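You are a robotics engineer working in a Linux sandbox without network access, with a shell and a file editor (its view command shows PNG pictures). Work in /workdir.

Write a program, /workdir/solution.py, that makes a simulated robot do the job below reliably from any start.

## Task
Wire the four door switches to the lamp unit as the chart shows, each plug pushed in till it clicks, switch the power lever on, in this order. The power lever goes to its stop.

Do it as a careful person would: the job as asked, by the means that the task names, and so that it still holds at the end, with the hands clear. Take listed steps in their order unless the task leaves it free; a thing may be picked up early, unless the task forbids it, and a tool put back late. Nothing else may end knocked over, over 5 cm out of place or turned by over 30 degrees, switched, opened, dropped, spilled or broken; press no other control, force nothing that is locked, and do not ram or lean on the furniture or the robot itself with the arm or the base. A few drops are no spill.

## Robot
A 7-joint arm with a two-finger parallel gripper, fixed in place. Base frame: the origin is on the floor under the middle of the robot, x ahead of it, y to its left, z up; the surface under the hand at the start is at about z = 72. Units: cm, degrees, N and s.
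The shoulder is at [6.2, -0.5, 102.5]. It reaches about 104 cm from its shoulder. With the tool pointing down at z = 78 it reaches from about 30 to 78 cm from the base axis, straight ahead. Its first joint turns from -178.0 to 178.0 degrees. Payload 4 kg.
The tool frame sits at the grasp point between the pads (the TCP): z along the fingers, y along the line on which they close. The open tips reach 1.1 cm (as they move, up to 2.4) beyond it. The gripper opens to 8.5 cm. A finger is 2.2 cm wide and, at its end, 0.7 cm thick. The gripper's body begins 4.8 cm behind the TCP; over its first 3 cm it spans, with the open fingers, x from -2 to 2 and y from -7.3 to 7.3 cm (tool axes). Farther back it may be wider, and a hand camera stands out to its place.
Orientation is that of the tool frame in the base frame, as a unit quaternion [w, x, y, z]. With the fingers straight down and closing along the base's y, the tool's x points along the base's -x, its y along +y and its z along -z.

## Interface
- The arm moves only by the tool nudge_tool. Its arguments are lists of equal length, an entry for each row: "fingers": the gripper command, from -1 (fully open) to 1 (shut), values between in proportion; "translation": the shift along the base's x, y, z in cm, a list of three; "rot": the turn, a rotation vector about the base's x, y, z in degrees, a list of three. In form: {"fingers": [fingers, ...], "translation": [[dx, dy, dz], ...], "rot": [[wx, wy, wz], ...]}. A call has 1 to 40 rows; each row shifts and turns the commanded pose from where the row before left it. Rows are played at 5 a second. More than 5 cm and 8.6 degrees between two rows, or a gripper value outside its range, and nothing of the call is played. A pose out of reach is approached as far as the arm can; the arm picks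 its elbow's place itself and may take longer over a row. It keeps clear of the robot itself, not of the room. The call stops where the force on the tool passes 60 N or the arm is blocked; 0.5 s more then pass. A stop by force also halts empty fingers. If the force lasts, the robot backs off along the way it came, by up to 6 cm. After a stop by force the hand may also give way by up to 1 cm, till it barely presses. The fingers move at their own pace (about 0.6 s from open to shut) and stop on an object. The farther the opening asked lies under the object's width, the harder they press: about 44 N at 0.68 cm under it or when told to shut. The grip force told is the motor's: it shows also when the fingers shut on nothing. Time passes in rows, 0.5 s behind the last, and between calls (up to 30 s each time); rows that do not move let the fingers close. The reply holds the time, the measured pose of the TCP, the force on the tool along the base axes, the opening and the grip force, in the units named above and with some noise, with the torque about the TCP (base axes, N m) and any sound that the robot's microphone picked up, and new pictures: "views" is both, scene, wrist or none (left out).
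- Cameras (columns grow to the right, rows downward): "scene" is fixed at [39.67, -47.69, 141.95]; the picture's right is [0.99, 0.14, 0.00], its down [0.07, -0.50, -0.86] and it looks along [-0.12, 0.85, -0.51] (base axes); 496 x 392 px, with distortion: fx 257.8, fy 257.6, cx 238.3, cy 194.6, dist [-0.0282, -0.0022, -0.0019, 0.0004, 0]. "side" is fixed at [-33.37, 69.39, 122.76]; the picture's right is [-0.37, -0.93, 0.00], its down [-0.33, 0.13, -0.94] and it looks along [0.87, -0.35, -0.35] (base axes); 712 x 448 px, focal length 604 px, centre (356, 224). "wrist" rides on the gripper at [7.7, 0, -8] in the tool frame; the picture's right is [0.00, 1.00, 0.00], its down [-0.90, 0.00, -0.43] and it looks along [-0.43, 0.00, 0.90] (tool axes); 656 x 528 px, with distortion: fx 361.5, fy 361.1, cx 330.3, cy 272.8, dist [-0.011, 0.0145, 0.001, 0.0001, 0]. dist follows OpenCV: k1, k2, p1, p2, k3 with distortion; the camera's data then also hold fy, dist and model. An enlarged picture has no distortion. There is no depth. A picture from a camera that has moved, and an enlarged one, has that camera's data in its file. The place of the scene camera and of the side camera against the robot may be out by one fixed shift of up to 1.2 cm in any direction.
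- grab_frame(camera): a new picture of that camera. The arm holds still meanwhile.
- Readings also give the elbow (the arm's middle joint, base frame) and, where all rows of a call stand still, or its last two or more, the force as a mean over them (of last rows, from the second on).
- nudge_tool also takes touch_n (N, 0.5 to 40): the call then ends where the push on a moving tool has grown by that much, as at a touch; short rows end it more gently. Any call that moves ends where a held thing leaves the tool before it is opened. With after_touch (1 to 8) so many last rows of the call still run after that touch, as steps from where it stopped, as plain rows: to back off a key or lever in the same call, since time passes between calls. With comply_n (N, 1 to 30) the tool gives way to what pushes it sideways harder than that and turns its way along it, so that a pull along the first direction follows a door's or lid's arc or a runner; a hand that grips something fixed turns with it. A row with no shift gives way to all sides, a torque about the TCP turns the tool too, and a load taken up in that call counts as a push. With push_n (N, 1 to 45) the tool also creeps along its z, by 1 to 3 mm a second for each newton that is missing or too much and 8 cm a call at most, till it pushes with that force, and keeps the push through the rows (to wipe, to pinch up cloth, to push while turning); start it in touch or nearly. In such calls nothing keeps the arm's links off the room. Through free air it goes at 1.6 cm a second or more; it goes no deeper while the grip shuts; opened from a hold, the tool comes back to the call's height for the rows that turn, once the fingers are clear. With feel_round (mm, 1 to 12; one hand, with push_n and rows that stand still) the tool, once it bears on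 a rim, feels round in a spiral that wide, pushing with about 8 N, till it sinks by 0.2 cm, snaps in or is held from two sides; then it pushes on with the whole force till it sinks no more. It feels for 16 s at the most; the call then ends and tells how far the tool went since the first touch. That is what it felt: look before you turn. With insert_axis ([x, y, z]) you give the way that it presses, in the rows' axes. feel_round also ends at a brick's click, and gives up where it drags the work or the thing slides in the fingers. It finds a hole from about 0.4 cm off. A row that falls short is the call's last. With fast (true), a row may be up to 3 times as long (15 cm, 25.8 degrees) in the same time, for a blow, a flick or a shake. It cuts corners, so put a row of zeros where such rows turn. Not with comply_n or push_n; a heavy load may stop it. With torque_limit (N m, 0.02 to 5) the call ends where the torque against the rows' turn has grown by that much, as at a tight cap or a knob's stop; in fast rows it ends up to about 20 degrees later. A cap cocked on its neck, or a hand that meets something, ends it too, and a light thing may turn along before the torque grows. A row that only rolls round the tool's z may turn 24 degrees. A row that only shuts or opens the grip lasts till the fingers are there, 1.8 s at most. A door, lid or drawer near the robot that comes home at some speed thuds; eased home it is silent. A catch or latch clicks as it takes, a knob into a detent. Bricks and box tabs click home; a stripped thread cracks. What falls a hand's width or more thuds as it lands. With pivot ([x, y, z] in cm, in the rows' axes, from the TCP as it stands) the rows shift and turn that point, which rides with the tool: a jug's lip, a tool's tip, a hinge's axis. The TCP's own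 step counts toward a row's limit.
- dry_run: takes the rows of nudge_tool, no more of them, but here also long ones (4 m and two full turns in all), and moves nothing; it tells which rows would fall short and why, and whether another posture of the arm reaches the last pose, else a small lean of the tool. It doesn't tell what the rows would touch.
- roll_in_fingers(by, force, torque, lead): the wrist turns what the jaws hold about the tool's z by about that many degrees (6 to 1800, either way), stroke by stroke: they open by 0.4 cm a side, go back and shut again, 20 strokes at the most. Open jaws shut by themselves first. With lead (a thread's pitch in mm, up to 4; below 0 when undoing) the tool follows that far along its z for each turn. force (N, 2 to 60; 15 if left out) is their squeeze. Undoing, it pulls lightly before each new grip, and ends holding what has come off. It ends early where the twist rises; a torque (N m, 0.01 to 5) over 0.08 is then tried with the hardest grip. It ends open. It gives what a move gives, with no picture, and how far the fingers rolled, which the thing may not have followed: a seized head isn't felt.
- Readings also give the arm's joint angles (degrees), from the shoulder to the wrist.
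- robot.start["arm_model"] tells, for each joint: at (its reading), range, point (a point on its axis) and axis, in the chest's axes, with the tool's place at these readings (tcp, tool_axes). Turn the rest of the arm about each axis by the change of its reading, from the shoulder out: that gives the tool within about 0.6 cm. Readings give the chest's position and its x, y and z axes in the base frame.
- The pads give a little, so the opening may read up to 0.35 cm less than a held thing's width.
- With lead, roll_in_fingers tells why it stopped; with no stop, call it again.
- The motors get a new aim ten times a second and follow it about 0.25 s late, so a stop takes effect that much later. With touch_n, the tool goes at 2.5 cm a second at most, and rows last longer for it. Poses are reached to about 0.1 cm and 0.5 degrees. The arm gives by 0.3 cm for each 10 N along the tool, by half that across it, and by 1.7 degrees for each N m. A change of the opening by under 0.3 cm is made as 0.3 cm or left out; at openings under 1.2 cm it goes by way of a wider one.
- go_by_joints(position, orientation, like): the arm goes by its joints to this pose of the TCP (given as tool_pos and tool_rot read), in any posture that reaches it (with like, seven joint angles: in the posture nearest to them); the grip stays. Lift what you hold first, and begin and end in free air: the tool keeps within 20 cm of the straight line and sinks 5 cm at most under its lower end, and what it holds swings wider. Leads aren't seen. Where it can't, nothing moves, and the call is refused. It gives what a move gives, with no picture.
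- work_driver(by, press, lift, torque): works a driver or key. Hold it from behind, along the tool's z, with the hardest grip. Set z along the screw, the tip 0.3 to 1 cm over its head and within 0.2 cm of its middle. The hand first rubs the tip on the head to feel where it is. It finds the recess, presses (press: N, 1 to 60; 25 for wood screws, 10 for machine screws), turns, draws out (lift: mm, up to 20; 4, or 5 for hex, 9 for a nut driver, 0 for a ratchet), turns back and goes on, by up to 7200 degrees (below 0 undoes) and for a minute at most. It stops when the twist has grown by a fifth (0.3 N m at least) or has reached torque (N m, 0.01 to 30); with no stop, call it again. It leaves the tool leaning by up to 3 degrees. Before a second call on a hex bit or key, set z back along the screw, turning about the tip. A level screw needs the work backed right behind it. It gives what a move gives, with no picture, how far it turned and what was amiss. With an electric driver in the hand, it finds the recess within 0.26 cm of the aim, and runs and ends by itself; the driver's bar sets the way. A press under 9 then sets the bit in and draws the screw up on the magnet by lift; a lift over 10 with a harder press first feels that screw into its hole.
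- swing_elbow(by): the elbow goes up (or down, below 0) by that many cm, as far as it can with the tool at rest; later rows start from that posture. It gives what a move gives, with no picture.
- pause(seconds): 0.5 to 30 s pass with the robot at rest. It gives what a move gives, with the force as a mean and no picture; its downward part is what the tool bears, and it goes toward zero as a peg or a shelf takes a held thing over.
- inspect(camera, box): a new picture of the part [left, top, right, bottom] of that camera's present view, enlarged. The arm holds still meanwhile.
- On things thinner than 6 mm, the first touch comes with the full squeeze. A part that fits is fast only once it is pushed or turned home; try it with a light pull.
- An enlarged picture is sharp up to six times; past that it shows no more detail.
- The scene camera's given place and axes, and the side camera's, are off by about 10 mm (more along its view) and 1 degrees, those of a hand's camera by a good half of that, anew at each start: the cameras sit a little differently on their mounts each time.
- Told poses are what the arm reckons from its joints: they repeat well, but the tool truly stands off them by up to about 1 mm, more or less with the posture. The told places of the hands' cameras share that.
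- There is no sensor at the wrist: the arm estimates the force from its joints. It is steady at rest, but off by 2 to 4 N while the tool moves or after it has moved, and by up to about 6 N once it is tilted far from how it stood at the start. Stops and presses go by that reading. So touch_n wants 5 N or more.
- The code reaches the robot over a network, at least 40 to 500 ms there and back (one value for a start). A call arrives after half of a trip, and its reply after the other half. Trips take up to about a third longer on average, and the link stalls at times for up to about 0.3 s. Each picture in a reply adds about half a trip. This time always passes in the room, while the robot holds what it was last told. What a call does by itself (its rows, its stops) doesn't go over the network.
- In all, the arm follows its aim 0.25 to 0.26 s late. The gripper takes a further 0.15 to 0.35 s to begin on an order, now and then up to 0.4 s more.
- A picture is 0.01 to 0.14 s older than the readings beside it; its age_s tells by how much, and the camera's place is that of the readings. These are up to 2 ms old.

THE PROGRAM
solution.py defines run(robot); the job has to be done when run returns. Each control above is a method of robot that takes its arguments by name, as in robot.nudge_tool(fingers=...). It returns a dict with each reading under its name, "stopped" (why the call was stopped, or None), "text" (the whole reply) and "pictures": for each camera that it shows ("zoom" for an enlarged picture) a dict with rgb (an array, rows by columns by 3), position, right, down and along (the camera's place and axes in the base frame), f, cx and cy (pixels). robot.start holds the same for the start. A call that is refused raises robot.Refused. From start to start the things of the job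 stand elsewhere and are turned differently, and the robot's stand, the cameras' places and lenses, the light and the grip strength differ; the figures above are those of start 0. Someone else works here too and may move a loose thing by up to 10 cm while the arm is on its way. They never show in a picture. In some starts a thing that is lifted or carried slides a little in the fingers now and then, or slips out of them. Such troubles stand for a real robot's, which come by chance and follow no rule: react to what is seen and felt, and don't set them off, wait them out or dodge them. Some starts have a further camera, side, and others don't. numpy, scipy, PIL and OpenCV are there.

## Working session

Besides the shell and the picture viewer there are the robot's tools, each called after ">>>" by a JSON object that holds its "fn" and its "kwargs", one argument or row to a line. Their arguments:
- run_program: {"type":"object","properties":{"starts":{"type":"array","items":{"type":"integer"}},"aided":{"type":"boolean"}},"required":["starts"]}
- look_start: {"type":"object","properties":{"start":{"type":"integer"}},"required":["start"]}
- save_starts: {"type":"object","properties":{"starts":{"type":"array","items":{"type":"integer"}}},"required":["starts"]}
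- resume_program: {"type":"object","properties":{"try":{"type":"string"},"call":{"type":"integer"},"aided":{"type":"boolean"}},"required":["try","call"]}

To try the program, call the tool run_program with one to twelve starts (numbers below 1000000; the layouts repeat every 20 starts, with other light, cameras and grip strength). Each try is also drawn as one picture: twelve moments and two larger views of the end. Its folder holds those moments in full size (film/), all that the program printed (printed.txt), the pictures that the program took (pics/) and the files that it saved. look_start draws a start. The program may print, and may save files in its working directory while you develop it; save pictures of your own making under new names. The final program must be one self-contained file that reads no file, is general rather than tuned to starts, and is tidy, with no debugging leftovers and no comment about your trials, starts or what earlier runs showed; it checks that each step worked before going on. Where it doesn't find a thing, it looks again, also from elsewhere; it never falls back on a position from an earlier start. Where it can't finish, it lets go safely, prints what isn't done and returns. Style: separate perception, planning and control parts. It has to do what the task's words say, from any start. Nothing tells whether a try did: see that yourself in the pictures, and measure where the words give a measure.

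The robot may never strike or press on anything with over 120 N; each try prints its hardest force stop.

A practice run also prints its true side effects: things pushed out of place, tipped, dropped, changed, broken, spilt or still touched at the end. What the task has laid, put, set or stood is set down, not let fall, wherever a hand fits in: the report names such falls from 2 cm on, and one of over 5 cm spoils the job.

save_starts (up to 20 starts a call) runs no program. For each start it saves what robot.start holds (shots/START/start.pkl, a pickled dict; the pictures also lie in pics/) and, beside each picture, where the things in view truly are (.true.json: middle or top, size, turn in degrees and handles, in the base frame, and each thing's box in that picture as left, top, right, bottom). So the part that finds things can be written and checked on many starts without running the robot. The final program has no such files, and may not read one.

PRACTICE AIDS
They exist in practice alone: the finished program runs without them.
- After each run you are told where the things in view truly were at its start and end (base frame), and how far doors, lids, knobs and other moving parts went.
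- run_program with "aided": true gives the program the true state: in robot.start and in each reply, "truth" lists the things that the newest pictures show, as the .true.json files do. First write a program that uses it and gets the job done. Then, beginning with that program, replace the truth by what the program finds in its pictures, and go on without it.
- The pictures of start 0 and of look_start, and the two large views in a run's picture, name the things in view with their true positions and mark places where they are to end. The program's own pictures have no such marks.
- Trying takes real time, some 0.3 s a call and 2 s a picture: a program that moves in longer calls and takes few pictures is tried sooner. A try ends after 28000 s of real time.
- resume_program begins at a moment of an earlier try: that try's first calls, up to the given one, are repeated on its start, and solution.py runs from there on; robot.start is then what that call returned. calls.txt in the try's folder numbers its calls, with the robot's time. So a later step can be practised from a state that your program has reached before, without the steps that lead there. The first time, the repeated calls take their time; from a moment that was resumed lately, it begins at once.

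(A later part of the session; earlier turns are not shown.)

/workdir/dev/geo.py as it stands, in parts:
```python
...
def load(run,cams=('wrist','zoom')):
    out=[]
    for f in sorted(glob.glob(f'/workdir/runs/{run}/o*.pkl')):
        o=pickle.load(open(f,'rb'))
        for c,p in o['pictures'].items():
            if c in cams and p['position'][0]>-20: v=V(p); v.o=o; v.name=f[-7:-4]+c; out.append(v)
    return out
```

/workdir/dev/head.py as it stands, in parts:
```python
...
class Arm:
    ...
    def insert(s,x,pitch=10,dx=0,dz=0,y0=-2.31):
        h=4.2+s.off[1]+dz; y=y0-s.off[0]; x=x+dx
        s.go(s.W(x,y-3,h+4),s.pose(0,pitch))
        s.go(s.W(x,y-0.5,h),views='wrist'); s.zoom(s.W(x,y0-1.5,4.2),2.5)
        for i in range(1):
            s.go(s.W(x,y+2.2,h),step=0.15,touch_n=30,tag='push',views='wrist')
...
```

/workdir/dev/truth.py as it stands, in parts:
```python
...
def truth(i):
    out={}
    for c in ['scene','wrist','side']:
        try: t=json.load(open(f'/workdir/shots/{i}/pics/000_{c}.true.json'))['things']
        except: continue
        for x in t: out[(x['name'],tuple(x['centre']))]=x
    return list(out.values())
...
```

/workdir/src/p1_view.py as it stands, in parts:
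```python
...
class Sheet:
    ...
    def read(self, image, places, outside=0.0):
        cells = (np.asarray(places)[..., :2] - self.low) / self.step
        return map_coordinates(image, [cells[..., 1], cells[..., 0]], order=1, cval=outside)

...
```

```bash
cd /workdir; cat dev/debug.py dev/kin.py dev/lib.py dev/pics.py dev/e1.py; ls; ls runs 2>/dev/null | tail -30
```

```text
# ---------------- development logging ----------------
import pickle as _pk, time as _time, traceback as _tb
np.set_printoptions(suppress=True,precision=2,linewidth=200)
_KNOWN=('t:','tool_pos','tool_rot','ft_force','moment','grip_w','grasp_f','joint angles','elbow','joints allow','chest','mean force','stops so')
class _D: n=0; job=None; truth=None; log=None
def _L(*a): print(*a,file=_D.log,flush=True)
def _tp(c=None):
    st=_D.job.station; out=''
    for t in _D.truth or []:
        if t['name'].endswith('plug') and (c is None or t['name'].startswith(c)):
            yaw=wrap(t['yaw']-st.frame.yaw); p=st.frame.inner(t['centre'])-0.6*ahead(yaw); out+=f" {t['name'][0]}{p} {yaw:.0f}/{t['tilt']}h{t['foot_top_z'][1]-t['foot_top_z'][0]:.1f}"
    return out
def _ST(st): return st and dict(frame=(st.frame.origin,st.frame.yaw),boxes={k:(b.origin,b.yaw) for k,b in st.boxes.items()},edge=st.edge,mount=st.mount)
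class _Rec:
    def __init__(s,r): s.r=r; s.start=r.start; s.Refused=r.Refused
    def __getattr__(s,name):
        f=getattr(s.r,name)
        def call(**kw):
            try: o=f(**kw)
            except s.Refused as e: _L('  REFUSED',name,e); raise
            if name!='dry_run': _D.n+=1
            if o.get('truth'): _D.truth=o['truth']
            arm=_D.job.arm
            if o.get('pictures'): _pk.dump((o,arm.reading['text'],{k:v for k,v in arm.reading.items() if k!='pictures'},_ST(arm.station)),open(f'c{_D.n:03d}.pkl','wb'))
            extra=[l[:60].replace('the force on the tool changed by as much as','TOUCH') for l in o['text'].split('\n') if not l.startswith(_KNOWN)] if name!='inspect' else ''
            opt={k:v for k,v in kw.items() if k in('touch_n','push_n','feel_round','views')}
            if 'tool_pos' in o and arm.station:
                old=arm.reading; arm.reading=o; p=arm.pose; F=arm.force; arm.reading=old
                _L(f"  {_D.n} t{o['t']} {name[:5]}{len(kw.get('fingers',[]))} {p.pos} y{p.yaw:.0f} p{p.pitch:.1f} r{p.roll:.0f} F{np.round(F).astype(int)} w{o['grip_width']} q{' '.join(str(round(q)) for q in o['joint angles'])}",opt or '',extra or '')
            else: _L('  ',_D.n,name,extra)
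            return o
        return call
def _short(x):
    if isinstance(x,Plug): return f'Plug({x.pos} y{x.yaw:.0f} p{x.pitch:.1f} m{x.match:.2f})'
    if isinstance(x,Pose): return f'Pose({x.pos} y{x.yaw:.0f} p{x.pitch:.0f})'
    if isinstance(x,Grasp): return f'Grasp({_short(x.pose)} o{x.opening})'
    if isinstance(x,Hold): return f'Hold({x.offset} p{x.pitch:.1f})'
    if isinstance(x,Drag): return f'Drag({x.point} y{x.yaw:.0f} by {x.pull})'
    if isinstance(x,(list,tuple)): return '['+', '.join(map(_short,x[:4]))+']'
    if isinstance(x,np.ndarray): return str(x) if x.size<5 else f'arr{x.shape}'
    if isinstance(x,float): return f'{x:.2f}'
    if isinstance(x,(str,int,bool,type(None),np.bool_)): return str(x)
    return ''
def _trace(owner,name,before=False):
    f=owner[name] if isinstance(owner,dict) else getattr(owner,name)
    def g(*a,**k):
        if before: _L('>',name,*[_short(x) for x in a])
        r=f(*a,**k); c=next((x for x in a if isinstance(x,str) and x in COLOURS),None)
        _L('=',name,_short(r),('| true'+_tp(c)) if c and _D.truth else ''); return r
    if isinstance(owner,dict): owner[name]=g
    else: setattr(owner,name,g)
for _n in ('search','check_hold','push_home','lower_onto','pick'): _trace(Job,_n)
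for _n in ('plug_in','drag','put_down','lay_out','carry'): _trace(Job,_n,True)
for _n in ('plan_grasp','plan_drag','refine_plug','beside_plug','locate_cord','calibrate','seated_depth','lever_lean'): _trace(globals(),_n)
_trace(Arm,'change_elbow',True)
_init=Job.__init__
def _i(s,r): _D.job=s; _init(s,r)
Job.__init__=_i
_run=run
def run(robot):
    _D.log=open('log.txt','w'); t=_time.time()
    try: _run(_Rec(robot))
    except Exception: _L(_tb.format_exc()); raise
    finally: print('real',round(_time.time()-t),'cpu',round(_time.process_time()))

def _resume(robot,run,n,filled=None):
    d=_pk.load(open(f'/workdir/runs/{run}/c{n:03d}.pkl','rb')); st=d[3]
    robot.start=dict(robot.start); robot.start.setdefault('pictures',{}).setdefault('wrist',d[0]['pictures'].get('wrist'))
    job=Job(robot); job.arm.station=Station(Frame(*st['frame']),{k:Frame(*v) for k,v in st['boxes'].items()},st['edge'],st['mount'])
    job.arm.opening=min(8.5,robot.start['grip_width']); job.arm.look()
    job.wiring={'green':{'door':0,'lamp':1},'red':{'door':1,'lamp':3},'white':{'door':2,'lamp':0},'yellow':{'door':3,'lamp':2}}
    job.scene=Scene.empty(job.station); job.filled=dict(filled or {}); return job
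from lib import *
import re
class Kin:
    def __init__(s,m): s.at=np.array(m['at']); s.p=np.array(m['point']); s.a=np.array(m['axis']); s.a/=norm(s.a)[:,None]; s.tcp=np.array(m['tcp']); s.R=np.array(m['tool_axes']).T
    def fk(s,q):
        R=np.eye(3); t=np.zeros(3); P=[];A=[]
        for i in range(7):
            P.append(R@s.p[i]+t); A.append(R@s.a[i]); Ri=Rot.from_rotvec(s.a[i]*np.radians(q[i]-s.at[i])).as_matrix()
            t=t+R@(s.p[i]-Ri@s.p[i]); R=R@Ri
        x=R@s.tcp+t; P=np.array(P);A=np.array(A)
        return x+[0,0,102.5],R@s.R,np.vstack([np.cross(A,x-P).T,A.T]),P+[0,0,102.5]
    def solve(s,q,x,R,W=np.ones(7),it=8):
        q=np.array(q,float)
        for _ in range(it):
            y,Q,J,_=s.fk(q); e=np.r_[x-y,Rot.from_matrix(R@Q.T).as_rotvec()]
            q+=np.degrees(W*(J.T@np.linalg.solve((J*W)@J.T+1e-6*np.eye(6),e)))
        return q
K=Kin(pickle.load(open('/workdir/shots/1/start.pkl','rb'))['arm_model'])
def logq(run):
    out=[]
    for l in open(f'/workdir/runs/{run}/log.txt'):
        m=re.match(r"  (\d+) t([\d.]+) (\D+)(\d+) \[(.*?)\] y(\S+) p(\S+) r(\S+) .* q([-\d ]+)",l)
        if m: out.append((int(m[1]),m[3],int(m[4]),Pose(np.array(m[5].split(),float),float(m[6]),float(m[7]),float(m[8])),np.array(m[9].split(),float)))
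    return out
def station(run,n):
    st=pickle.load(open(f'/workdir/runs/{run}/c{n:03d}.pkl','rb'))[3]; return Station(Frame(*st['frame']),{k:Frame(*v) for k,v in st['boxes'].items()},st['edge'],st['mount'])
def follow(st,q,a,b,W=np.ones(7),n=12):
    for u in np.linspace(0,1,n+1):
        p=Pose(a.pos+u*(b.pos-a.pos),a.yaw+u*(b.yaw-a.yaw),a.pitch+u*(b.pitch-a.pitch),a.roll+u*(b.roll-a.roll))
        q=K.solve(q,st.frame.outer(p.pos),(st.frame.rot*p.rot).as_matrix(),W,3)
    return q
if __name__=='__main__':
    st=station('014_start21',31); L=logq('014_start21')
    for (a,b) in zip(L,L[1:]):
        if b[0] in (6,11,13,22,24,26,30,32,34,35,46,47,49,51,52,58): print(b[0],b[2],b[4].astype(int),np.round(follow(st,a[4],a[3],b[3])-b[4]).astype(int))
    for pose in (Pose(vec(-5,-15,2.7),0,10),Pose(vec(-5,-10,5.5),0,10),Pose(vec(-6,-1.8,6.2),0,10),Pose(vec(5,-15,2.7),-110,10),Pose(vec(12,18,2.7),0,10)):
        q=follow(st,L[21][4],L[21][3],pose,n=30); print(pose.pos,pose.yaw)
        x,R=st.frame.outer(pose.pos),(st.frame.rot*pose.rot).as_matrix()
        while q[2]<-8:
            n=np.linalg.svd(K.fk(q)[2])[2][-1]; q=K.solve(q+4*n*np.sign(n[2]),x,R)
        for k in range(41):
            if k%8==0: print('   ',q.astype(int),'elbow z',round(K.fk(q)[3][3][2]),st.frame.inner(K.fk(q)[3][3]).astype(int))
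            n=np.linalg.svd(K.fk(q)[2])[2][-1]; q=K.solve(q-4*n*np.sign(n[2]),x,R)
import glob,pickle,sys,types,numpy as np
np.set_printoptions(suppress=True,precision=2,linewidth=200)
S=types.ModuleType('S'); sys.modules['S']=S
for f in sorted(glob.glob('/workdir/src/p*.py')): exec(compile(open(f).read(),f,'exec'),S.__dict__)
globals().update({k:v for k,v in S.__dict__.items() if not k.startswith('__')})
def shot(o,cam='wrist',pose=None):
    p=pose or o; q=p['tool_rot']
    return Shot(o['pictures'][cam],np.array(p['tool_pos']),Rot.from_quat([q[1],q[2],q[3],q[0]]),p['grip_width'])
def O(run,n): return pickle.load(open(f'/workdir/runs/{run}/o{n:02d}.pkl','rb'))
OLD=(21,22,23,24,25,26,27,28,29,33,39)
def tplugs(T,st,c=None):
    out=[]
    for t in T:
        if t['name'].endswith('plug') and (c is None or t['name'].startswith(c)):
            yaw=wrap(t['yaw']-st.frame.yaw); p=st.frame.inner(t['centre'])-0.6*ahead(yaw); out.append((t['name'].split()[0],p,yaw,t))
    return out
def overlay(view,colour,plug,per=36):
    P=Patch(view,colour,plug.pos,per); z=P.zoom
    sh=np.float32([[z,0,-z*P.corner[0]],[0,z,-z*P.corner[1]]]); im=cv2.warpAffine(view.rgb[...,::-1],sh,(P.side,P.side)).copy()
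    L=P.drawn(plug); e=(cv2.dilate(L,np.ones((2,2),np.uint8))!=cv2.erode(L,np.ones((2,2),np.uint8))); o=im.copy(); o[e]=(255,0,255)
    m=np.dstack([P.black,P.tinted,1-P.visible])*255
    return np.hstack([o,m.astype(np.uint8)])
def topview(sc,extra=None,scale=1):
    sh=sc.sheet; im=np.dstack([mosaic(sc.views,sh,lambda v:v.sample(v.rgb[...,c].astype(np.float32),sh.points+.3*UP)) for c in (2,1,0)]).astype(np.uint8).copy()
    e=cv2.morphologyEx((sc.clutter>.5).astype(np.uint8),cv2.MORPH_GRADIENT,np.ones((2,2),np.uint8))>0; im[e]=(255,0,255)
    im=cv2.resize(im,None,fx=scale,fy=scale)
    px=lambda p:((np.asarray(p)[...,:2]-sh.low)/sh.step*scale).round().astype(np.int32)
    for c,ps in sc.plugs.items():
        for p in ps: cv2.arrowedLine(im,tuple(map(int,px(p.along(-1.3)))),tuple(map(int,px(p.along(4.)))),(0,0,0),1,tipLength=.3)
    for pts,col in extra or []: cv2.polylines(im,[px(pts)],False,col,1)
    return im[::-1].copy()
import pickle,cv2,numpy as np,sys
run=sys.argv[1]; ns=[int(a) for a in sys.argv[2:]]; ims=[]
for n in ns:
    o=pickle.load(open(f'/workdir/runs/{run}/c{n:03d}.pkl','rb'))[0]; p=o['pictures']; im=cv2.resize((p.get('wrist') or p.get('zoom'))['rgb'][...,::-1].copy(),(492,396),interpolation=cv2.INTER_AREA)
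    cv2.putText(im,str(n),(5,20),0,.7,(0,0,255),2); ims.append(im)
k=3 if len(ims)>4 else 2
while len(ims)%k: ims.append(ims[0]*0)
cv2.imwrite('/tmp/a.png',np.vstack([np.hstack(ims[i:i+k]) for i in range(0,len(ims),k)]))
SIDE=+1
def _run(robot):
    job=_resume(robot,'010_start26',63); arm=job.arm
    view=View(arm.last_shot,job.station)
    seen=refine_plug(view,'white',lying((1.04,-17.19),-111))
    g=grasp_of(seen,10,3.0,0.85)
    job.lower_onto(g.pose); arm.grip(SHUT)
    hold=Hold.of(arm.pose,replace(seen,pos=vec(*seen.pos[:2],0.8)))
    arm.move(hold.pose_for(vec(*seen.pos[:2],3.0),seen.yaw),hold.pose_for(vec(-3,-11,3.0),-20),step=1.5)
    arm.look(); _L(_tp('white'))
    def rolled(z,roll):
        pose=Pose(np.zeros(3),-20,hold.pitch,roll); return replace(pose,pos=vec(-3,-11,z)-pose.outer(hold.offset))
    path=[rolled(3.0,SIDE*r) for r in (17,34,52)]
    _L(robot.dry_run(**arm.arguments(arm.rows(path,2.0))))
    arm.move(*path,step=2.0); arm.look(); _L(_tp('white'))
    arm.move(rolled(0.6,SIDE*52),step=0.25,touch_n=6); arm.look(); _L(_tp('white'))
    here=arm.pose; arm.opening=2.0
    arm.move(here.moved(0.45*UP),step=0.15); arm.rest(2); arm.look(); _L(_tp('white'))
    here=arm.pose; back=here.moved(here.rot.apply([0,0,-4.0]))
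    arm.move(back,step=0.7); arm.look(); _L(_tp('white'))
    arm.move(Pose(back.pos+8*UP,-20,10)); arm.look(); _L(_tp('white'))
    job.last_seen['white']=vec(-3,-11)
    plugs=job.search('white'); plug=min(plugs,key=lambda p:norm(p.pos-vec(-3,-11)))
    job.plug_in('white',plug,('lamp',0),plan_grasp(job.room(),plug)); arm.look(); _L(_tp('white'))
dev
pics
runs
shots
solution.py
src
start0
002_start0
003_start0
004_start0
005_start0
006_start0
007_start21
007_start22
007_start23
007_start24
007_start25
007_start26
007_start27
007_start28
007_start29
007_start30
007_start33
007_start39
008_start29
009_start26
010_start26
011_start26
012_start26
013_start26
014_start21
014_start26
```

```bash
cd /workdir; ls runs/014_start26 | grep -v pkl; ls runs/014_start26/film | head -20; ls runs/014_start26/pics | wc -l; ls shots | tr '\n' ' '; cat runs/014_start26/printed.txt | tail -30
```

```text
calls.txt
film
film.png
log.txt
pics
printed.txt
solution.py
00_0s.png
01_33s.png
02_61s.png
03_78s.png
04_115s.png
05_154s.png
06_216s.png
07_270s.png
08_340s.png
09_410s.png
10_515s.png
11_615s.png
138
0 1 10 11 12 13 14 15 16 17 18 19 2 3 4 5 6 7 8 9 white (np.float64(-0.06249999999999998), np.float32(0.7875037))
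red (np.float64(-0.02499999999999998), np.float32(0.71522033))
yellow (np.float64(0.012500000000000018), np.float32(0.6975274))
green (np.float64(0.012500000000000018), np.float32(0.73347896))
white (np.float64(-0.02499999999999998), np.float32(0.8257188))
red (np.float64(0.125), np.float32(0.76326996))
yellow (np.float64(0.05000000000000002), np.float32(0.6848242))
green (np.float64(0.012500000000000018), np.float32(0.6595393))
lean 0.7451215518985775
real 359 cpu 49
```

View /workdir/start0/pics/000_scene.png

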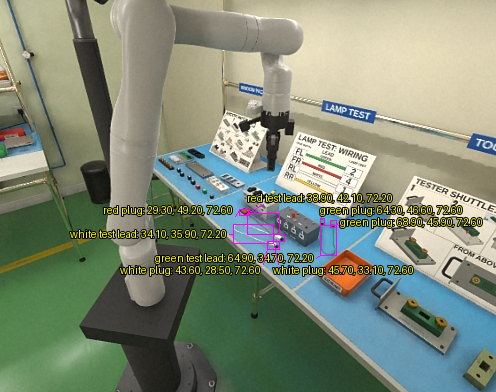

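View /workdir/runs/014_start26/film.png

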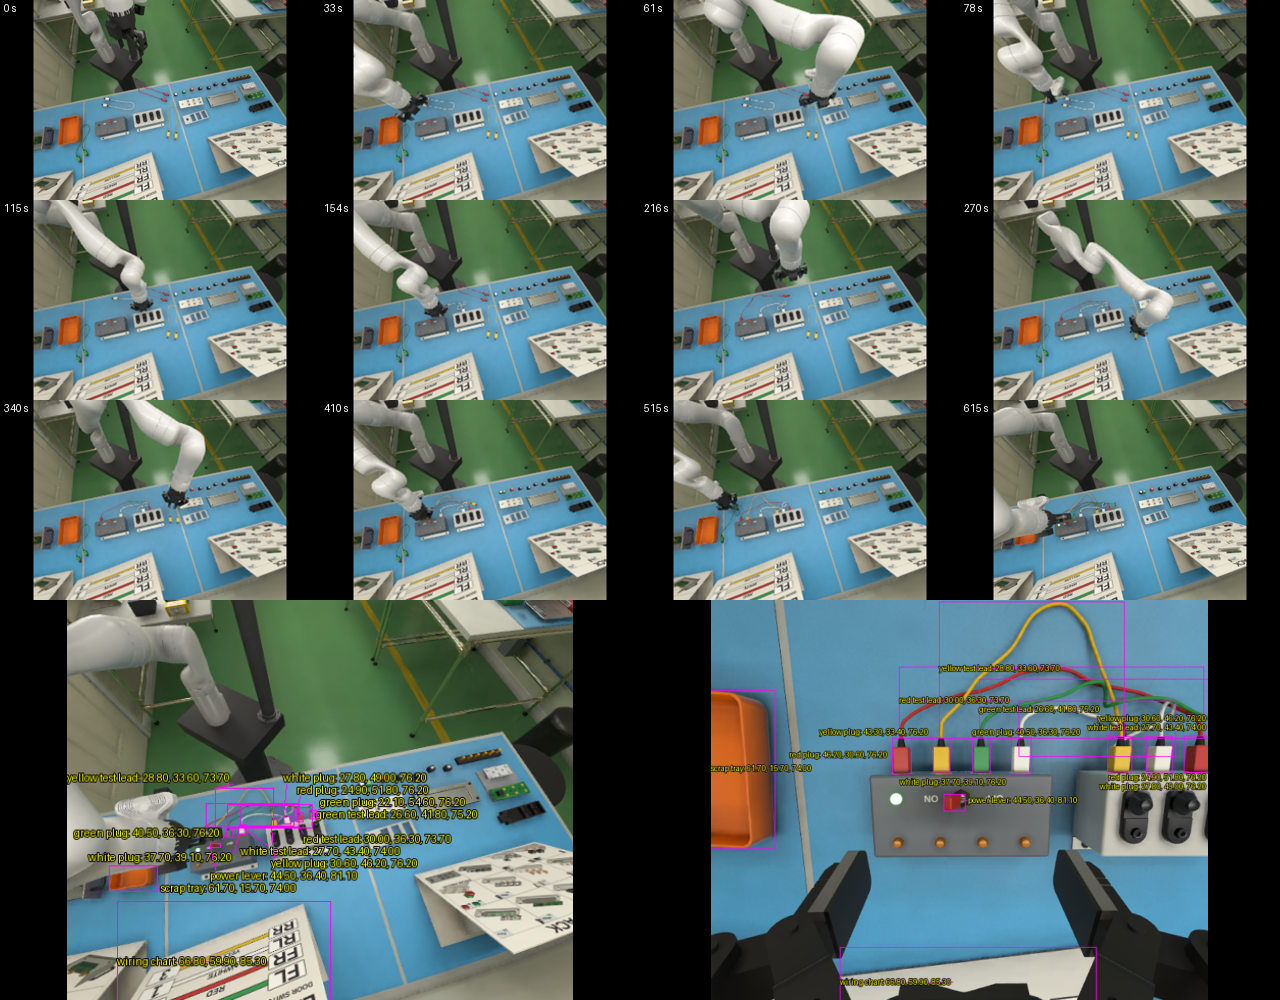

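```bash
cd /workdir; cat > dev/summ.py <<'E'
import sys,re
# compact summary: the traced calls only, one short line each; stops and sounds appended
for run in sys.argv[1:]:
    print('#####',run); line=''; n=t=''
    for l in open(f'/workdir/runs/{run}/log.txt'):
        l=l.rstrip()
        m=re.match(r"  (\d+) t([\d.]+)",l)
        if m:
            n,t=m[1],m[2]
            for k,s in (('pop','POP'),('out of reach','REACH'),('thud','THUD'),('passed 60','F60'),('blocked','BLOCK'),('left the','LEFT')):
                if k in l: line+=f' {s}@{n}'
            if 'go_by' in l: line+=f' J@{n}'
            continue
        if l.startswith('Traceback') or l.startswith('  File') or 'Error' in l: print(l); continue
        if not l or l[0] not in '>=!': continue
        l=re.sub(r'\| true.*','',l); l=re.sub(r'\s+',' ',l); l=re.sub(r'(\d\.\d)\d',r'\1',l).replace('[ ','[').replace(' ]',']')
        w=l.split()
        if l[0]=='!' : line+=' '+l
        elif w[1] in('search',): print(line); line=f'{n} t{float(t):.0f} '+' '.join(w[1:]).replace('Plug','').replace(' p0.0','').replace(' 0.6]',']')
        elif l[0]=='>' and w[1] in('plug_in',): line+=' '+w[2]+' IN'+''.join(re.findall(r'\[(door|lamp), (\d)\]',l)[0])
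        elif l[0]=='>' and w[1] in('drag',): line+=' '+' '.join(w[2:])
        elif l[0]=='>' and w[1] in('lay_out','put_down'): line+=f' {w[1]}@{n}'
        elif l[0]=='=' and w[2:] and w[2] in('None','False') and w[1] not in('lay_out','put_down','drag','beside_plug'): line+=f' {w[1]}:NO@{n}'
        elif l[0]=='=' and w[1]=='plug_in': line+=' OK'
    print(line)
E
python3 dev/summ.py 014_start26
```

```text
##### 014_start26
 J@1
31 t72 search [([4.5 -11.9] y-112 m1.0), ([2.8 -16.2] y-112 m0.9)] white INdoor2 OK
50 t121 search [([-2.6 -15.3] y-100 m0.9)] white INlamp0 OK
67 t161 search [([-37.0 -10.8] y56 m0.8), ([-34.4 -7.1] y56 m0.8)] red INlamp3 OK
86 t216 search [([-23.3 -12.8] y80 m0.8)] red INdoor1 OK
104 t252 search [([-31.4 15.2] y-24 m0.7), ([-35.6 17.1] y-24 m0.6)] yellow INlamp2 REACH@112 carry:NO@112 put_down@112 REACH@116 plug_in:NO@116 REACH@117
119 t278 search [([-36.1 17.6] y-20 m0.7), ([-35.0 15.9] y-24 m0.7)] plan_grasp:NO@119 yellow Drag([-36.7 11.9 0.] y166 by [-2.5 -3.0 0.])
133 t303 search [([-36.1 17.6] y-20 m0.8), ([-35.0 15.9] y-24 m0.8)] plan_grasp:NO@133 yellow Drag([-38.0 -1.0 0.] y126 by [-0. -9. 0.])
148 t332 search [([-35.0 6.8] y-12 m0.8), ([-39.5 8.1] y-16 m0.8)] plan_grasp:NO@148 yellow Drag([-35.7 2.5 0.] y175 by [-3.8 -4.6 0.])
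163 t358 search [([-39.7 5.6] y-16 m0.8), ([-37.0 2.1] y-24 m0.8)] yellow INlamp2 OK
183 t417 search [([-27.1 -5.4] y56 m0.8)] plan_grasp:NO@183 yellow Drag([-23.4 -7.9 0.] y-122 by [-3.8 -4.6 0.])
198 t444 search [([-30.1 -9.8] y68 m0.8)] yellow INdoor3 OK
216 t486 search [([21.3 17.1] y32 m0.9), ([17.4 14.9] y32 m0.9)] green INdoor0 OK
240 t561 search [([-0.1 -11.1] y-48 m0.9)] green INlamp1 OK
```

```bash
cd /workdir; python3 dev/summ.py 014_start21; cat > dev/push.py <<'E'
import sys,re
for run in sys.argv[1:]:
    L=open(f'/workdir/runs/{run}/log.txt').read().split('\n')
    for i,l in enumerate(L):
        if l.startswith('= push_home'):
            j=i-1; out=[]
            while re.match(r'  \d',L[j]) and len(out)<3:
                m=re.match(r"  (\d+) t\S+ \D+(\d+) \[(.*?)\] y(\S+) p(\S+) r\S+ F\[(.*?)\] w(\S+) q[-\d ]+(.*)",L[j]); j-=1
                if m: out.append(f"{m[1]}: {' '.join(m[3].split()[1:])} p{m[5]} F{' '.join(m[6].split())} {'SNAP' if 'snap' in m[8] else ''}{'T' if 'TOUCH' in m[8] else ''}")
            print(l[12:17],' | '.join(out[::-1]))
E
python3 dev/push.py 014_start21 014_start26
```

```text
##### 014_start21
 J@1
31 t85 search [([5.5 -15.4] y-124 m0.9), ([8.1 -11.7] y-124 m0.9)] white INdoor2 OK
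48 t143 search [([5.2 -15.6] y-96 m0.9)] white INlamp0 push_home:NO@63 push_home:NO@69 lay_out@71 REACH@72 carry:NO@72 put_down@72 REACH@73 plug_in:NO@75
77 t234 search [([-6.1 -9.6] y-16 m0.9)] white INlamp0 push_home:NO@92 push_home:NO@97 lay_out@99 REACH@100 carry:NO@100 put_down@100 REACH@101 plug_in:NO@103
105 t315 search [([-5.5 -9.3] y-16 m0.9)] white INlamp0 push_home:NO@120 push_home:NO@126 lay_out@128 REACH@129 carry:NO@129 put_down@129 REACH@130 plug_in:NO@132
134 t397 search [([-5.7 -9.7] y-16 m0.9)] white INlamp0 push_home:NO@150 push_home:NO@156 lay_out@158 REACH@159 carry:NO@159 put_down@159 REACH@160 plug_in:NO@162
164 t481 search [([-5.7 -9.3] y-20 m0.9)] white INlamp0 push_home:NO@178 push_home:NO@184 lay_out@186 REACH@187 carry:NO@187 put_down@187 REACH@188 plug_in:NO@190
192 t552 search [([-5.8 -9.1] y-16 m0.9)] white INlamp0 push_home:NO@206 push_home:NO@213 lay_out@215 REACH@216 carry:NO@216 put_down@216 REACH@217 plug_in:NO@219
221 t635 search [([-6.1 -9.4] y-24 m0.9)] white INlamp0 OK REACH@239 REACH@240 J@241 change_elbow:NO@241
243 t704 search [([-32.2 -9.3] y72 m0.9), ([-30.9 -4.9] y72 m0.8)] red INlamp3 POP@252 OK
261 t768 search [([-23.4 -11.8] y76 m0.9)] red INdoor1 OK
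278 t813 search [([-33.6 15.8] y-24 m0.8), ([-37.8 17.8] y-20 m0.7)] yellow INlamp2 OK
298 t888 search [([-23.4 -4.5] y52 m0.7)] plan_grasp:NO@298 yellow Drag([-19.9 -7.2 0.] y-123 by [-3.8 -4.6 0.]) locate_cord:NO@302
304 t903 search [([-23.4 -4.6] y48 m0.6)] plan_grasp:NO@304 yellow Drag([-17.3 -8.8 0.] y-118 by [-0. -6. 0.]) locate_cord:NO@308
310 t918 search [([-23.4 -4.6] y48 m0.6)] plan_grasp:NO@310 yellow Drag([-14.6 -10.0 0.] y-116 by [3.8 -4.6 0.]) POP@321
325 t952 search [([-18.6 -8.2] y40 m0.9)] yellow INdoor3 OK
343 t996 search [([12.6 18.4] y-12 m0.9), ([7.9 19.3] y-8 m0.9)] green INdoor0 REACH@351 carry:NO@351 put_down@351 REACH@355 plug_in:NO@355 REACH@356
360 t1033 search [([13.5 19.7] y-28 m0.9), ([12.6 18.4] y-12 m0.8)] green INdoor0 pick:NO@362 plug_in:NO@362
366 t1047 search [([13.5 19.7] y-28 m0.9), ([12.6 18.4] y-12 m0.8)] green INdoor0 pick:NO@368 plug_in:NO@368
372 t1062 search [([14.5 19.6] y-32 m0.9), ([12.6 18.4] y-12 m0.9)] plan_grasp:NO@372 green Drag([11.8 14.1 0.] y-178 by [-3.9 -0.6 0.])
389 t1101 search [([9.7 19.1] y-16 m0.9), ([8.2 17.6] y0 m0.8)] plan_grasp:NO@389 green Drag([8.1 13.2 0.] y-176 by [-3.4 -2. 0.])
404 t1134 search [([3.1 15.4] y24 m0.9), ([4.6 16.9] y0 m0.9)] plan_grasp:NO@404 green Drag([10.4 9.2 0.] y-105 by [15.7 2.7 0.]) REACH@407 REACH@408 J@409 change_elbow:NO@409
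422 t1192 search [([16.3 13.7] y64 m0.9), ([11.7 14.2] y56 m0.9)] plan_grasp:NO@422 green Drag([18.2 11.0 0.] y-92 by [-10.3 6. 0.])
436 t1226 search [([16.2 13.9] y60 m0.9), ([11.8 13.9] y56 m0.9)] plan_grasp:NO@436 green Drag([21.4 11.3 0.] y-82 by [8.8 1.5 0.])
True  42: -3.68 6.23 p10.0 F-2 -3 0  | 43: -2.47 6.23 p10.0 F-3 -3 -2  | 44: -1.4 6.09 p7.2 F-3 -4 1 SNAP
False 61: -3.13 6.29 p10.7 F0 -1 0  | 62: -2.1 7.02 p1.0 F0 -11 1  | 63: -1.13 6.7 p-2.6 F0 -6 1 
False 67: -3.67 6.33 p10.4 F0 -1 -2  | 68: -2.2 6.27 p10.0 F-1 -3 0  | 69: -1.4 6.16 p7.2 F0 -4 1 
False 90: -2.87 6.6 p9.8 F0 -3 -2  | 91: -2.01 7.19 p1.1 F0 -11 -1  | 92: -1.08 7.06 p-1.2 F1 -7 -1 
False 95: -3.75 6.66 p9.9 F-1 -2 0  | 96: -1.95 6.75 p9.8 F-3 -5 1  | 97: -1.35 6.85 p6.3 F0 -7 2 
False 118: -2.91 6.64 p9.7 F1 -3 -4  | 119: -2. 7.13 p1.1 F1 -12 -1  | 120: -1.11 7.03 p-1.3 F1 -9 0 
False 124: -3.71 6.73 p10.2 F2 -1 2  | 125: -2. 6.72 p10.0 F0 -4 -1  | 126: -1.37 6.82 p6.3 F0 -7 2 
False 148: -2.97 6.61 p9.6 F0 -3 -2  | 149: -2.01 7.18 p1.0 F0 -12 0  | 150: -1.11 7.08 p-1.5 F-1 -8 2 
False 154: -3.79 6.73 p10.3 F0 -1 2  | 155: -2.13 6.76 p9.9 F1 -3 1  | 156: -1.38 6.92 p6.8 F1 -6 1 
False 176: -3.8 6.84 p9.8 F1 0 0  | 177: -3.06 6.81 p9.8 F1 -2 0  | 178: -2.51 7.06 p0.6 F0 -14 2 
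False 182: -3.76 6.78 p9.6 F0 -2 0  | 183: -3.05 6.79 p9.6 F2 -3 0  | 184: -2.49 7.07 p0.3 F1 -14 1 
False 204: -2.92 6.53 p9.2 F0 -3 0  | 205: -2.08 7.02 p1.1 F0 -11 0  | 206: -1.11 6.89 p-1.5 F-1 -6 0 
False 211: -3.72 6.67 p10.1 F1 -1 1  | 212: -1.98 6.57 p9.9 F-2 -5 0  | 213: -1.35 6.69 p6.2 F0 -7 2 
True  234: -3.86 6.79 p10.1 F0 -1 -1  | 235: -2.95 6.64 p9.9 F0 -4 0  | 236: -1.37 6.74 p7.0 F-8 -38 10 SNAP
True  255: -4.35 6.23 p24.7 F0 -1 0  | 256: -3.39 6.29 p24.7 F2 2 0  | 257: -2.46 6.25 p22.0 F0 -4 2 SNAP
True  272: -3.71 6.2 p10.3 F1 -3 1  | 273: -2.7 6.22 p10.1 F0 0 -1  | 274: -1.82 6.2 p6.0 F8 -30 10 SNAP
True  291: -3.72 6.32 p10.2 F-1 0 0  | 292: -2.85 6.28 p10.0 F-3 -2 1  | 293: -1.62 6.24 p5.9 F7 -35 11 SNAP
True  337: -3.78 6.57 p10.1 F1 -3 0  | 338: -2.68 6.55 p9.8 F0 -2 -1  | 339: -1.84 6.64 p5.7 F6 -31 10 SNAP
True  44: -3.58 6.25 p9.9 F-1 0 -1  | 45: -2.68 6.22 p9.9 F-1 -2 1  | 46: -1.67 6.21 p7.7 F-1 -3 2 SNAP
True  61: -3.67 6.21 p10.0 F-1 0 -1  | 62: -2.69 6.25 p9.8 F-1 -1 2  | 63: -1.74 6.19 p8.0 F-1 -4 2 SNAP
True  80: -3.68 6.28 p10.1 F-1 0 0  | 81: -2.8 6.27 p9.7 F0 -2 -1  | 82: -1.85 6.28 p8.0 F-1 -4 3 SNAP
True  98: -3.78 6.14 p10.0 F-2 1 0  | 99: -3.03 6.17 p9.9 F1 0 0  | 100: -1.98 6.35 p6.3 F1 -10 2 SNAP
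True  177: -3.67 6.19 p10.0 F0 0 0  | 178: -2.52 6.24 p9.7 F2 0 -1  | 179: -1.84 6.23 p8.1 F0 -4 1 SNAP
True  210: -3.7 6.33 p10.0 F0 0 -1  | 211: -2.47 6.3 p9.5 F1 0 -1  | 212: -1.82 6.31 p7.9 F1 -5 0 SNAP
True  230: -3.65 6.23 p10.2 F0 -1 -1  | 231: -2.46 6.24 p9.6 F1 1 0  | 232: -1.86 6.26 p8.4 F2 -5 0 SNAP
True  251: -3.56 6.27 p9.7 F1 -1 0  | 252: -2.58 6.32 p9.4 F1 -2 1  | 253: -1.59 6.27 p7.3 F0 -3 0 SNAP
```

```bash
cd /workdir; cat dev/truth.py | head -30; python3 - <<'E'
import json,glob
for f in glob.glob('shots/1/pics/*.true.json')[:1]:
    d=json.load(open(f)); print(f, type(d))
    T=d if isinstance(d,list) else d.get('things')
    for t in T[:40]:
        if 'lead' in t['name'] or 'white' in t['name']: print(t)
E
ls runs/007_start21 | head -30 | tr '\n' ' '
```

```text
import json, numpy as np
def truth(i):
    out={}
    for c in ['scene','wrist','side']:
        try: t=json.load(open(f'/workdir/shots/{i}/pics/000_{c}.true.json'))['things']
        except: continue
        for x in t: out[(x['name'],tuple(x['centre']))]=x
    return list(out.values())
if __name__=='__main__':
  for i in range(20):
    T=truth(i)
    L=[x for x in T if x['name']=='power lever']
    if not L: print(i,'nolever'); continue
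    L=L[0]; a=np.array(L['axis'][:2]); p=np.array(L['pivot'][:2]); u=np.array([a[1],-a[0]])
    yaw=np.degrees(np.arctan2(a[1],a[0]))
    s=f"{i:2d} lever {L['pivot']} ax {yaw:.0f} r{np.linalg.norm(p-[6,0]):.0f} | "
    for x in T:
        if 'plug' in x['name']:
            d=np.array(x['centre'][:2])-p
            s+=f"{x['name'][0]}({d@u:.0f},{d@a:.0f},{(x['yaw']+90-yaw+180)%360-180:.0f},r{np.linalg.norm(np.array(x['centre'][:2])-[6,0]):.0f}{'' if x['tilt']==90 and x['centre'][2]==72.6 else '!'+str((x['tilt'],x['centre'][2]))}) "
    print(s)
    print('   ',set(x['name'] for x in T)-{'power lever'}-{f'{c} {k}' for c in ['red','green','white','yellow'] for k in ['plug','test lead']}) if 0 else None
shots/1/pics/000_wrist.true.json <class 'dict'>
{'name': 'green test lead', 'centre': [52.1, 29.7, 72.2], 'corners': [[56.5, 38.6, 72.6], [46.6, 24.6, 72.2], [49.0, 22.6, 72.2], [59.1, 34.8, 72.6]], 'top_z': 72.6, 'box': [206, 328, 312, 398]}
{'name': 'red test lead', 'centre': [16.5, 39.1, 72.2], 'corners': [[10.4, 46.3, 72.6], [18.5, 31.6, 72.2], [21.7, 33.5, 72.2], [14.5, 48.3, 72.6]], 'top_z': 72.6, 'box': [238, 22, 399, 146]}
{'name': 'white test lead', 'centre': [32.2, 28.3, 72.2], 'corners': [[28.9, 35.1, 72.2], [31.5, 18.9, 72.6], [36.0, 19.7, 72.6], [32.2, 35.7, 72.2]], 'top_z': 72.6, 'box': [148, 203, 290, 264]}
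{'name': 'white plug', 'centre': [36.5, 17.2, 72.6], 'size': [1.6, 1.3, 3.8], 'yaw': -170.0, 'tilt': 90, 'foot_top_z': [72.0, 73.3], 'box': [126, 256, 163, 274]}
{'name': 'white plug', 'centre': [32.0, 16.4, 72.6], 'size': [1.6, 1.3, 3.8], 'yaw': -170.0, 'tilt': 90, 'foot_top_z': [72.0, 73.3], 'box': [111, 222, 151, 240]}
{'name': 'yellow test lead', 'centre': [16.0, 63.5, 72.2], 'corners': [[8.9, 61.1, 72.2], [11.0, 58.1, 72.2], [24.6, 66.0, 72.6], [22.9, 70.3, 72.6]], 'top_z': 72.6, 'box': [497, 1, 592, 171]}
calls.txt film film.png o00.pkl o01.pkl o02.pkl o03.pkl o04.pkl o05.pkl o06.pkl o07.pkl o08.pkl o09.pkl o10.pkl o11.pkl o12.pkl o13.pkl o14.pkl o15.pkl o16.pkl pics printed.txt solution.py 
```

```bash
cd /workdir; cat > dev/lay.py <<'E'
import sys; sys.path.insert(0,'/workdir/dev')
from truth import *; import cv2
ims=[]; s=4.6
for i in range(20):
    T=truth(i); L=[x for x in T if x['name']=='power lever'][0]; a=np.array(L['axis'][:2]); p=np.array(L['pivot'][:2])-2.33*a; u=np.array([a[1],-a[0]])
    B=lambda c:np.array([(np.array(c[:2])-p)@u,(np.array(c[:2])-p)@a]); px=lambda q:(int((q[0]+52)*s),int((30-q[1])*s))
    im=np.full((int(52*s),int(84*s),3),(200,160,100),np.uint8)
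    for x0 in(0,-22): cv2.rectangle(im,px((x0-8.4,0)),px((x0+8.4,8)),(90,90,90),-1)
    cv2.line(im,px((-60,-18.5)),px((40,-18.5)),(0,0,0))
    C=dict(w=(255,255,255),r=(0,0,220),y=(0,220,255),g=(0,130,0))
    for x in T:
        if x['name'].endswith('plug'):
            c=B(x['centre']); d=np.array([-np.sin(np.radians(x['yaw'])),np.cos(np.radians(x['yaw']))]); d=np.array([d@u,d@a])
            cv2.line(im,px(c-1.5*d),px(c+.5*d),C[x['name'][0]],6); cv2.line(im,px(c),px(c+2.5*d),(0,0,0),2); cv2.line(im,px(c),px(c-19*d),C[x['name'][0]],1)
        elif 'tray' in x['name']: cv2.circle(im,px(B(x['centre'])),int(6*s),(0,100,255),1)
    cv2.putText(im,str(i),(3,14),0,.5,(0,0,0),1); im[:1]=0; im[:,:1]=0; ims.append(im)
cv2.imwrite('/tmp/a.png',np.vstack([np.hstack(ims[k:k+4]) for k in range(0,20,4)]))
E
python3 dev/lay.py
```

```text
(no output)
```

View /tmp/a.png

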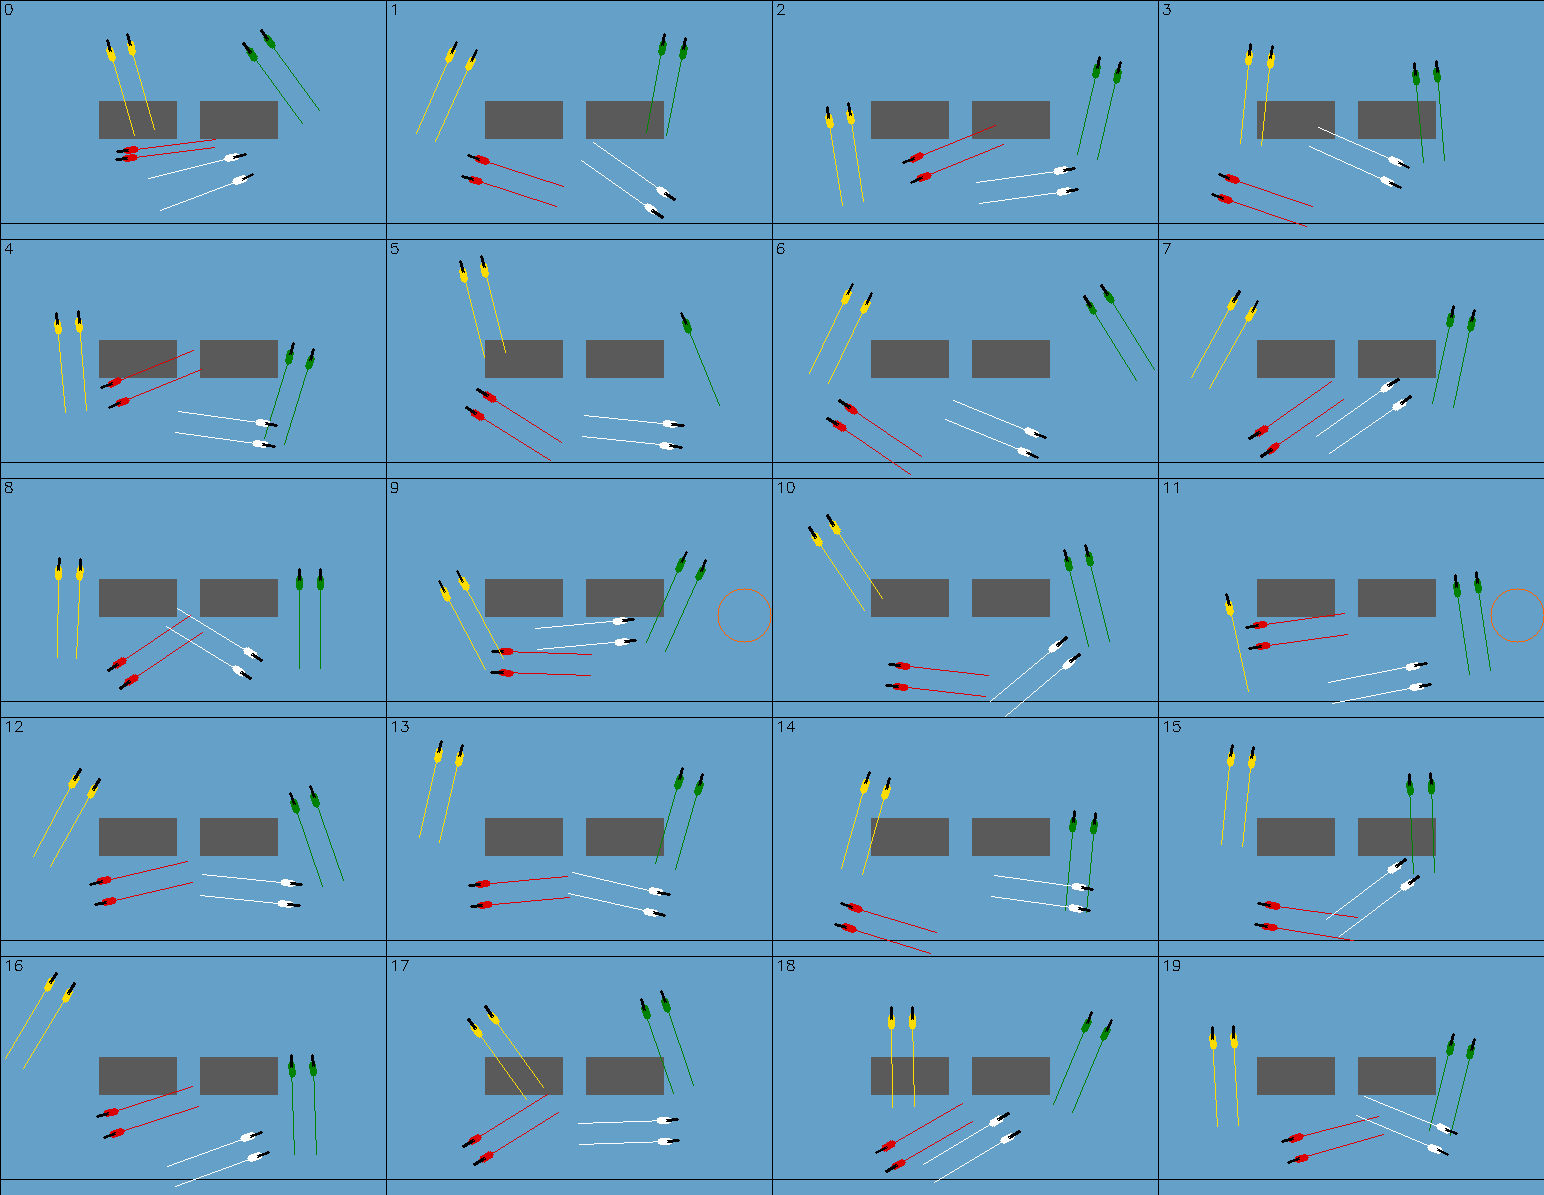

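```bash
cd /workdir; python3 - <<'E'
import pickle,glob,numpy as np
for run in('014_start21','014_start26'):
    last={}
    for f in sorted(glob.glob(f'runs/{run}/c*.pkl')):
        o=pickle.load(open(f,'rb'))[0]
        if 'wrist' not in o['pictures'] or o['grip_width']<5: continue
        z={t['name'][0]:round(t['top_z']-72,1) for t in o.get('truth',[]) if 'lead' in t['name']}
        if any(abs(last.get(k,0)-v)>.5 for k,v in z.items()): print(run[-2:],f[-7:-4],z)
        last.update(z)
print([t for t in o['truth'] if 'lever' in t['name']])
s=pickle.load(open('shots/1/start.pkl','rb')); print(list(s.keys())); print(s['arm_model'])
E
grep -n "grasp_force" -r runs/014_start21/calls.txt | head -2; head -c 600 runs/014_start21/calls.txt
```

```text
21 003 {'g': 0.6, 'r': 0.6, 'w': 0.6, 'y': 0.6}
21 048 {'g': 0.6, 'r': 0.6, 'w': 4.4, 'y': 0.6}
21 243 {'g': 0.6, 'r': 0.6, 'w': 5.9, 'y': 0.6}
21 261 {'g': 0.6, 'r': 4.3, 'w': 5.2, 'y': 0.6}
21 298 {'g': 0.6, 'r': 4.3, 'w': 5.2, 'y': 5.7}
21 343 {'g': 0.6, 'r': 4.2, 'w': 4.5, 'y': 5.7}
21 358 {'g': 1.9, 'r': 4.2, 'w': 4.5, 'y': 5.7}
21 422 {'g': 0.8, 'r': 4.2, 'w': 4.5, 'y': 5.7}
26 003 {'g': 0.6, 'r': 0.6, 'w': 0.6, 'y': 0.6}
26 050 {'g': 0.6, 'r': 0.6, 'w': 4.9, 'y': 0.6}
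26 067 {'g': 0.6, 'r': 0.6, 'w': 4.2, 'y': 0.6}
26 086 {'g': 0.6, 'r': 4.2, 'w': 4.2, 'y': 0.6}
26 183 {'g': 0.6, 'r': 4.3, 'w': 4.2, 'y': 4.2}
26 236 {'g': 4.3, 'r': 4.2, 'w': 4.2, 'y': 4.2}
[{'name': 'power lever', 'centre': [44.5, 36.4, 81.1], 'handles': [[44.6, 36.3, 81.4]], 'moves': 'turns', 'axis': [0.71, 0.71, 0.0], 'pivot': [44.0, 36.9, 79.4], 'now': 22.0, 'shut_open': [-22.0, 22.0]}]
['stopped', 'text', 't', 'tool_pos', 'tool_rot', 'ft_force', 'moment', 'grip_width', 'grasp_force', 'joint angles', 'elbow', 'chest position', 'chest axes', 'pictures', 'arm_model']
{'at': [67.18, 20.08, 2.56, 79.33, -0.9, 80.68, 115.48], 'range': [[-175.0, 175.0], [-126.0, 126.0], [-175.0, 175.0], [2.0, 145.0], [-175.0, 175.0], [-117.0, 117.0], [-175.0, 175.0]], 'point': [[6.0, 0.0, -12.84], [6.5, -0.21, 0.0], [9.88, 6.2, 19.76], [12.11, 13.13, 39.51], [20.34, 31.98, 36.09], [24.81, 41.43, 34.37], [24.78, 41.42, 17.62]], 'axis': [[0.0, 0.0, 1.0], [-0.9217, 0.3879, 0.0], [-0.1332, -0.3165, -0.9392], [-0.9045, 0.4261, -0.0153], [-0.4227, -0.8914, 0.1633], [-0.9035, 0.4285, 0.0002], [0.0007, 0.0011, 1.0]], 'slides': [False, False, False, False, False, False, False], 'tcp': [24.77, 41.41, 3.42], 'tool_axes': [[-1.0, -0.0019, 0.0007], [-0.0019, 1.0, -0.0011], [-0.0007, -0.0011, -1.0]]}
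1 15.5 s go_by_joints
2 17.2 s nudge_tool
3 18.4 s nudge_tool
4 21.6 s nudge_tool
5 22.8 s nudge_tool
6 25.5 s nudge_tool
7 26.6 s nudge_tool
8 29.7 s nudge_tool
9 30.8 s nudge_tool
10 32.3 s nudge_tool
11 36.1 s nudge_tool
12 37.3 s nudge_tool
13 40.5 s nudge_tool
14 41.7 s nudge_tool
15 43.2 s nudge_tool
16 46.7 s nudge_tool
17 47.9 s nudge_tool
18 50.5 s nudge_tool
19 51.7 s nudge_tool
20 56.5 s nudge_tool
21 57.7 s nudge_tool
22 61.1 s nudge_tool
23 62.4 s nudge_tool
24 66.6 s nudge_tool
25 67.8 s nudge_tool
26 72.2 s nudge_tool
27 73.4 s nudge_tool
28 79.2 s nudge_tool
29 80.4 s nudge_too
```

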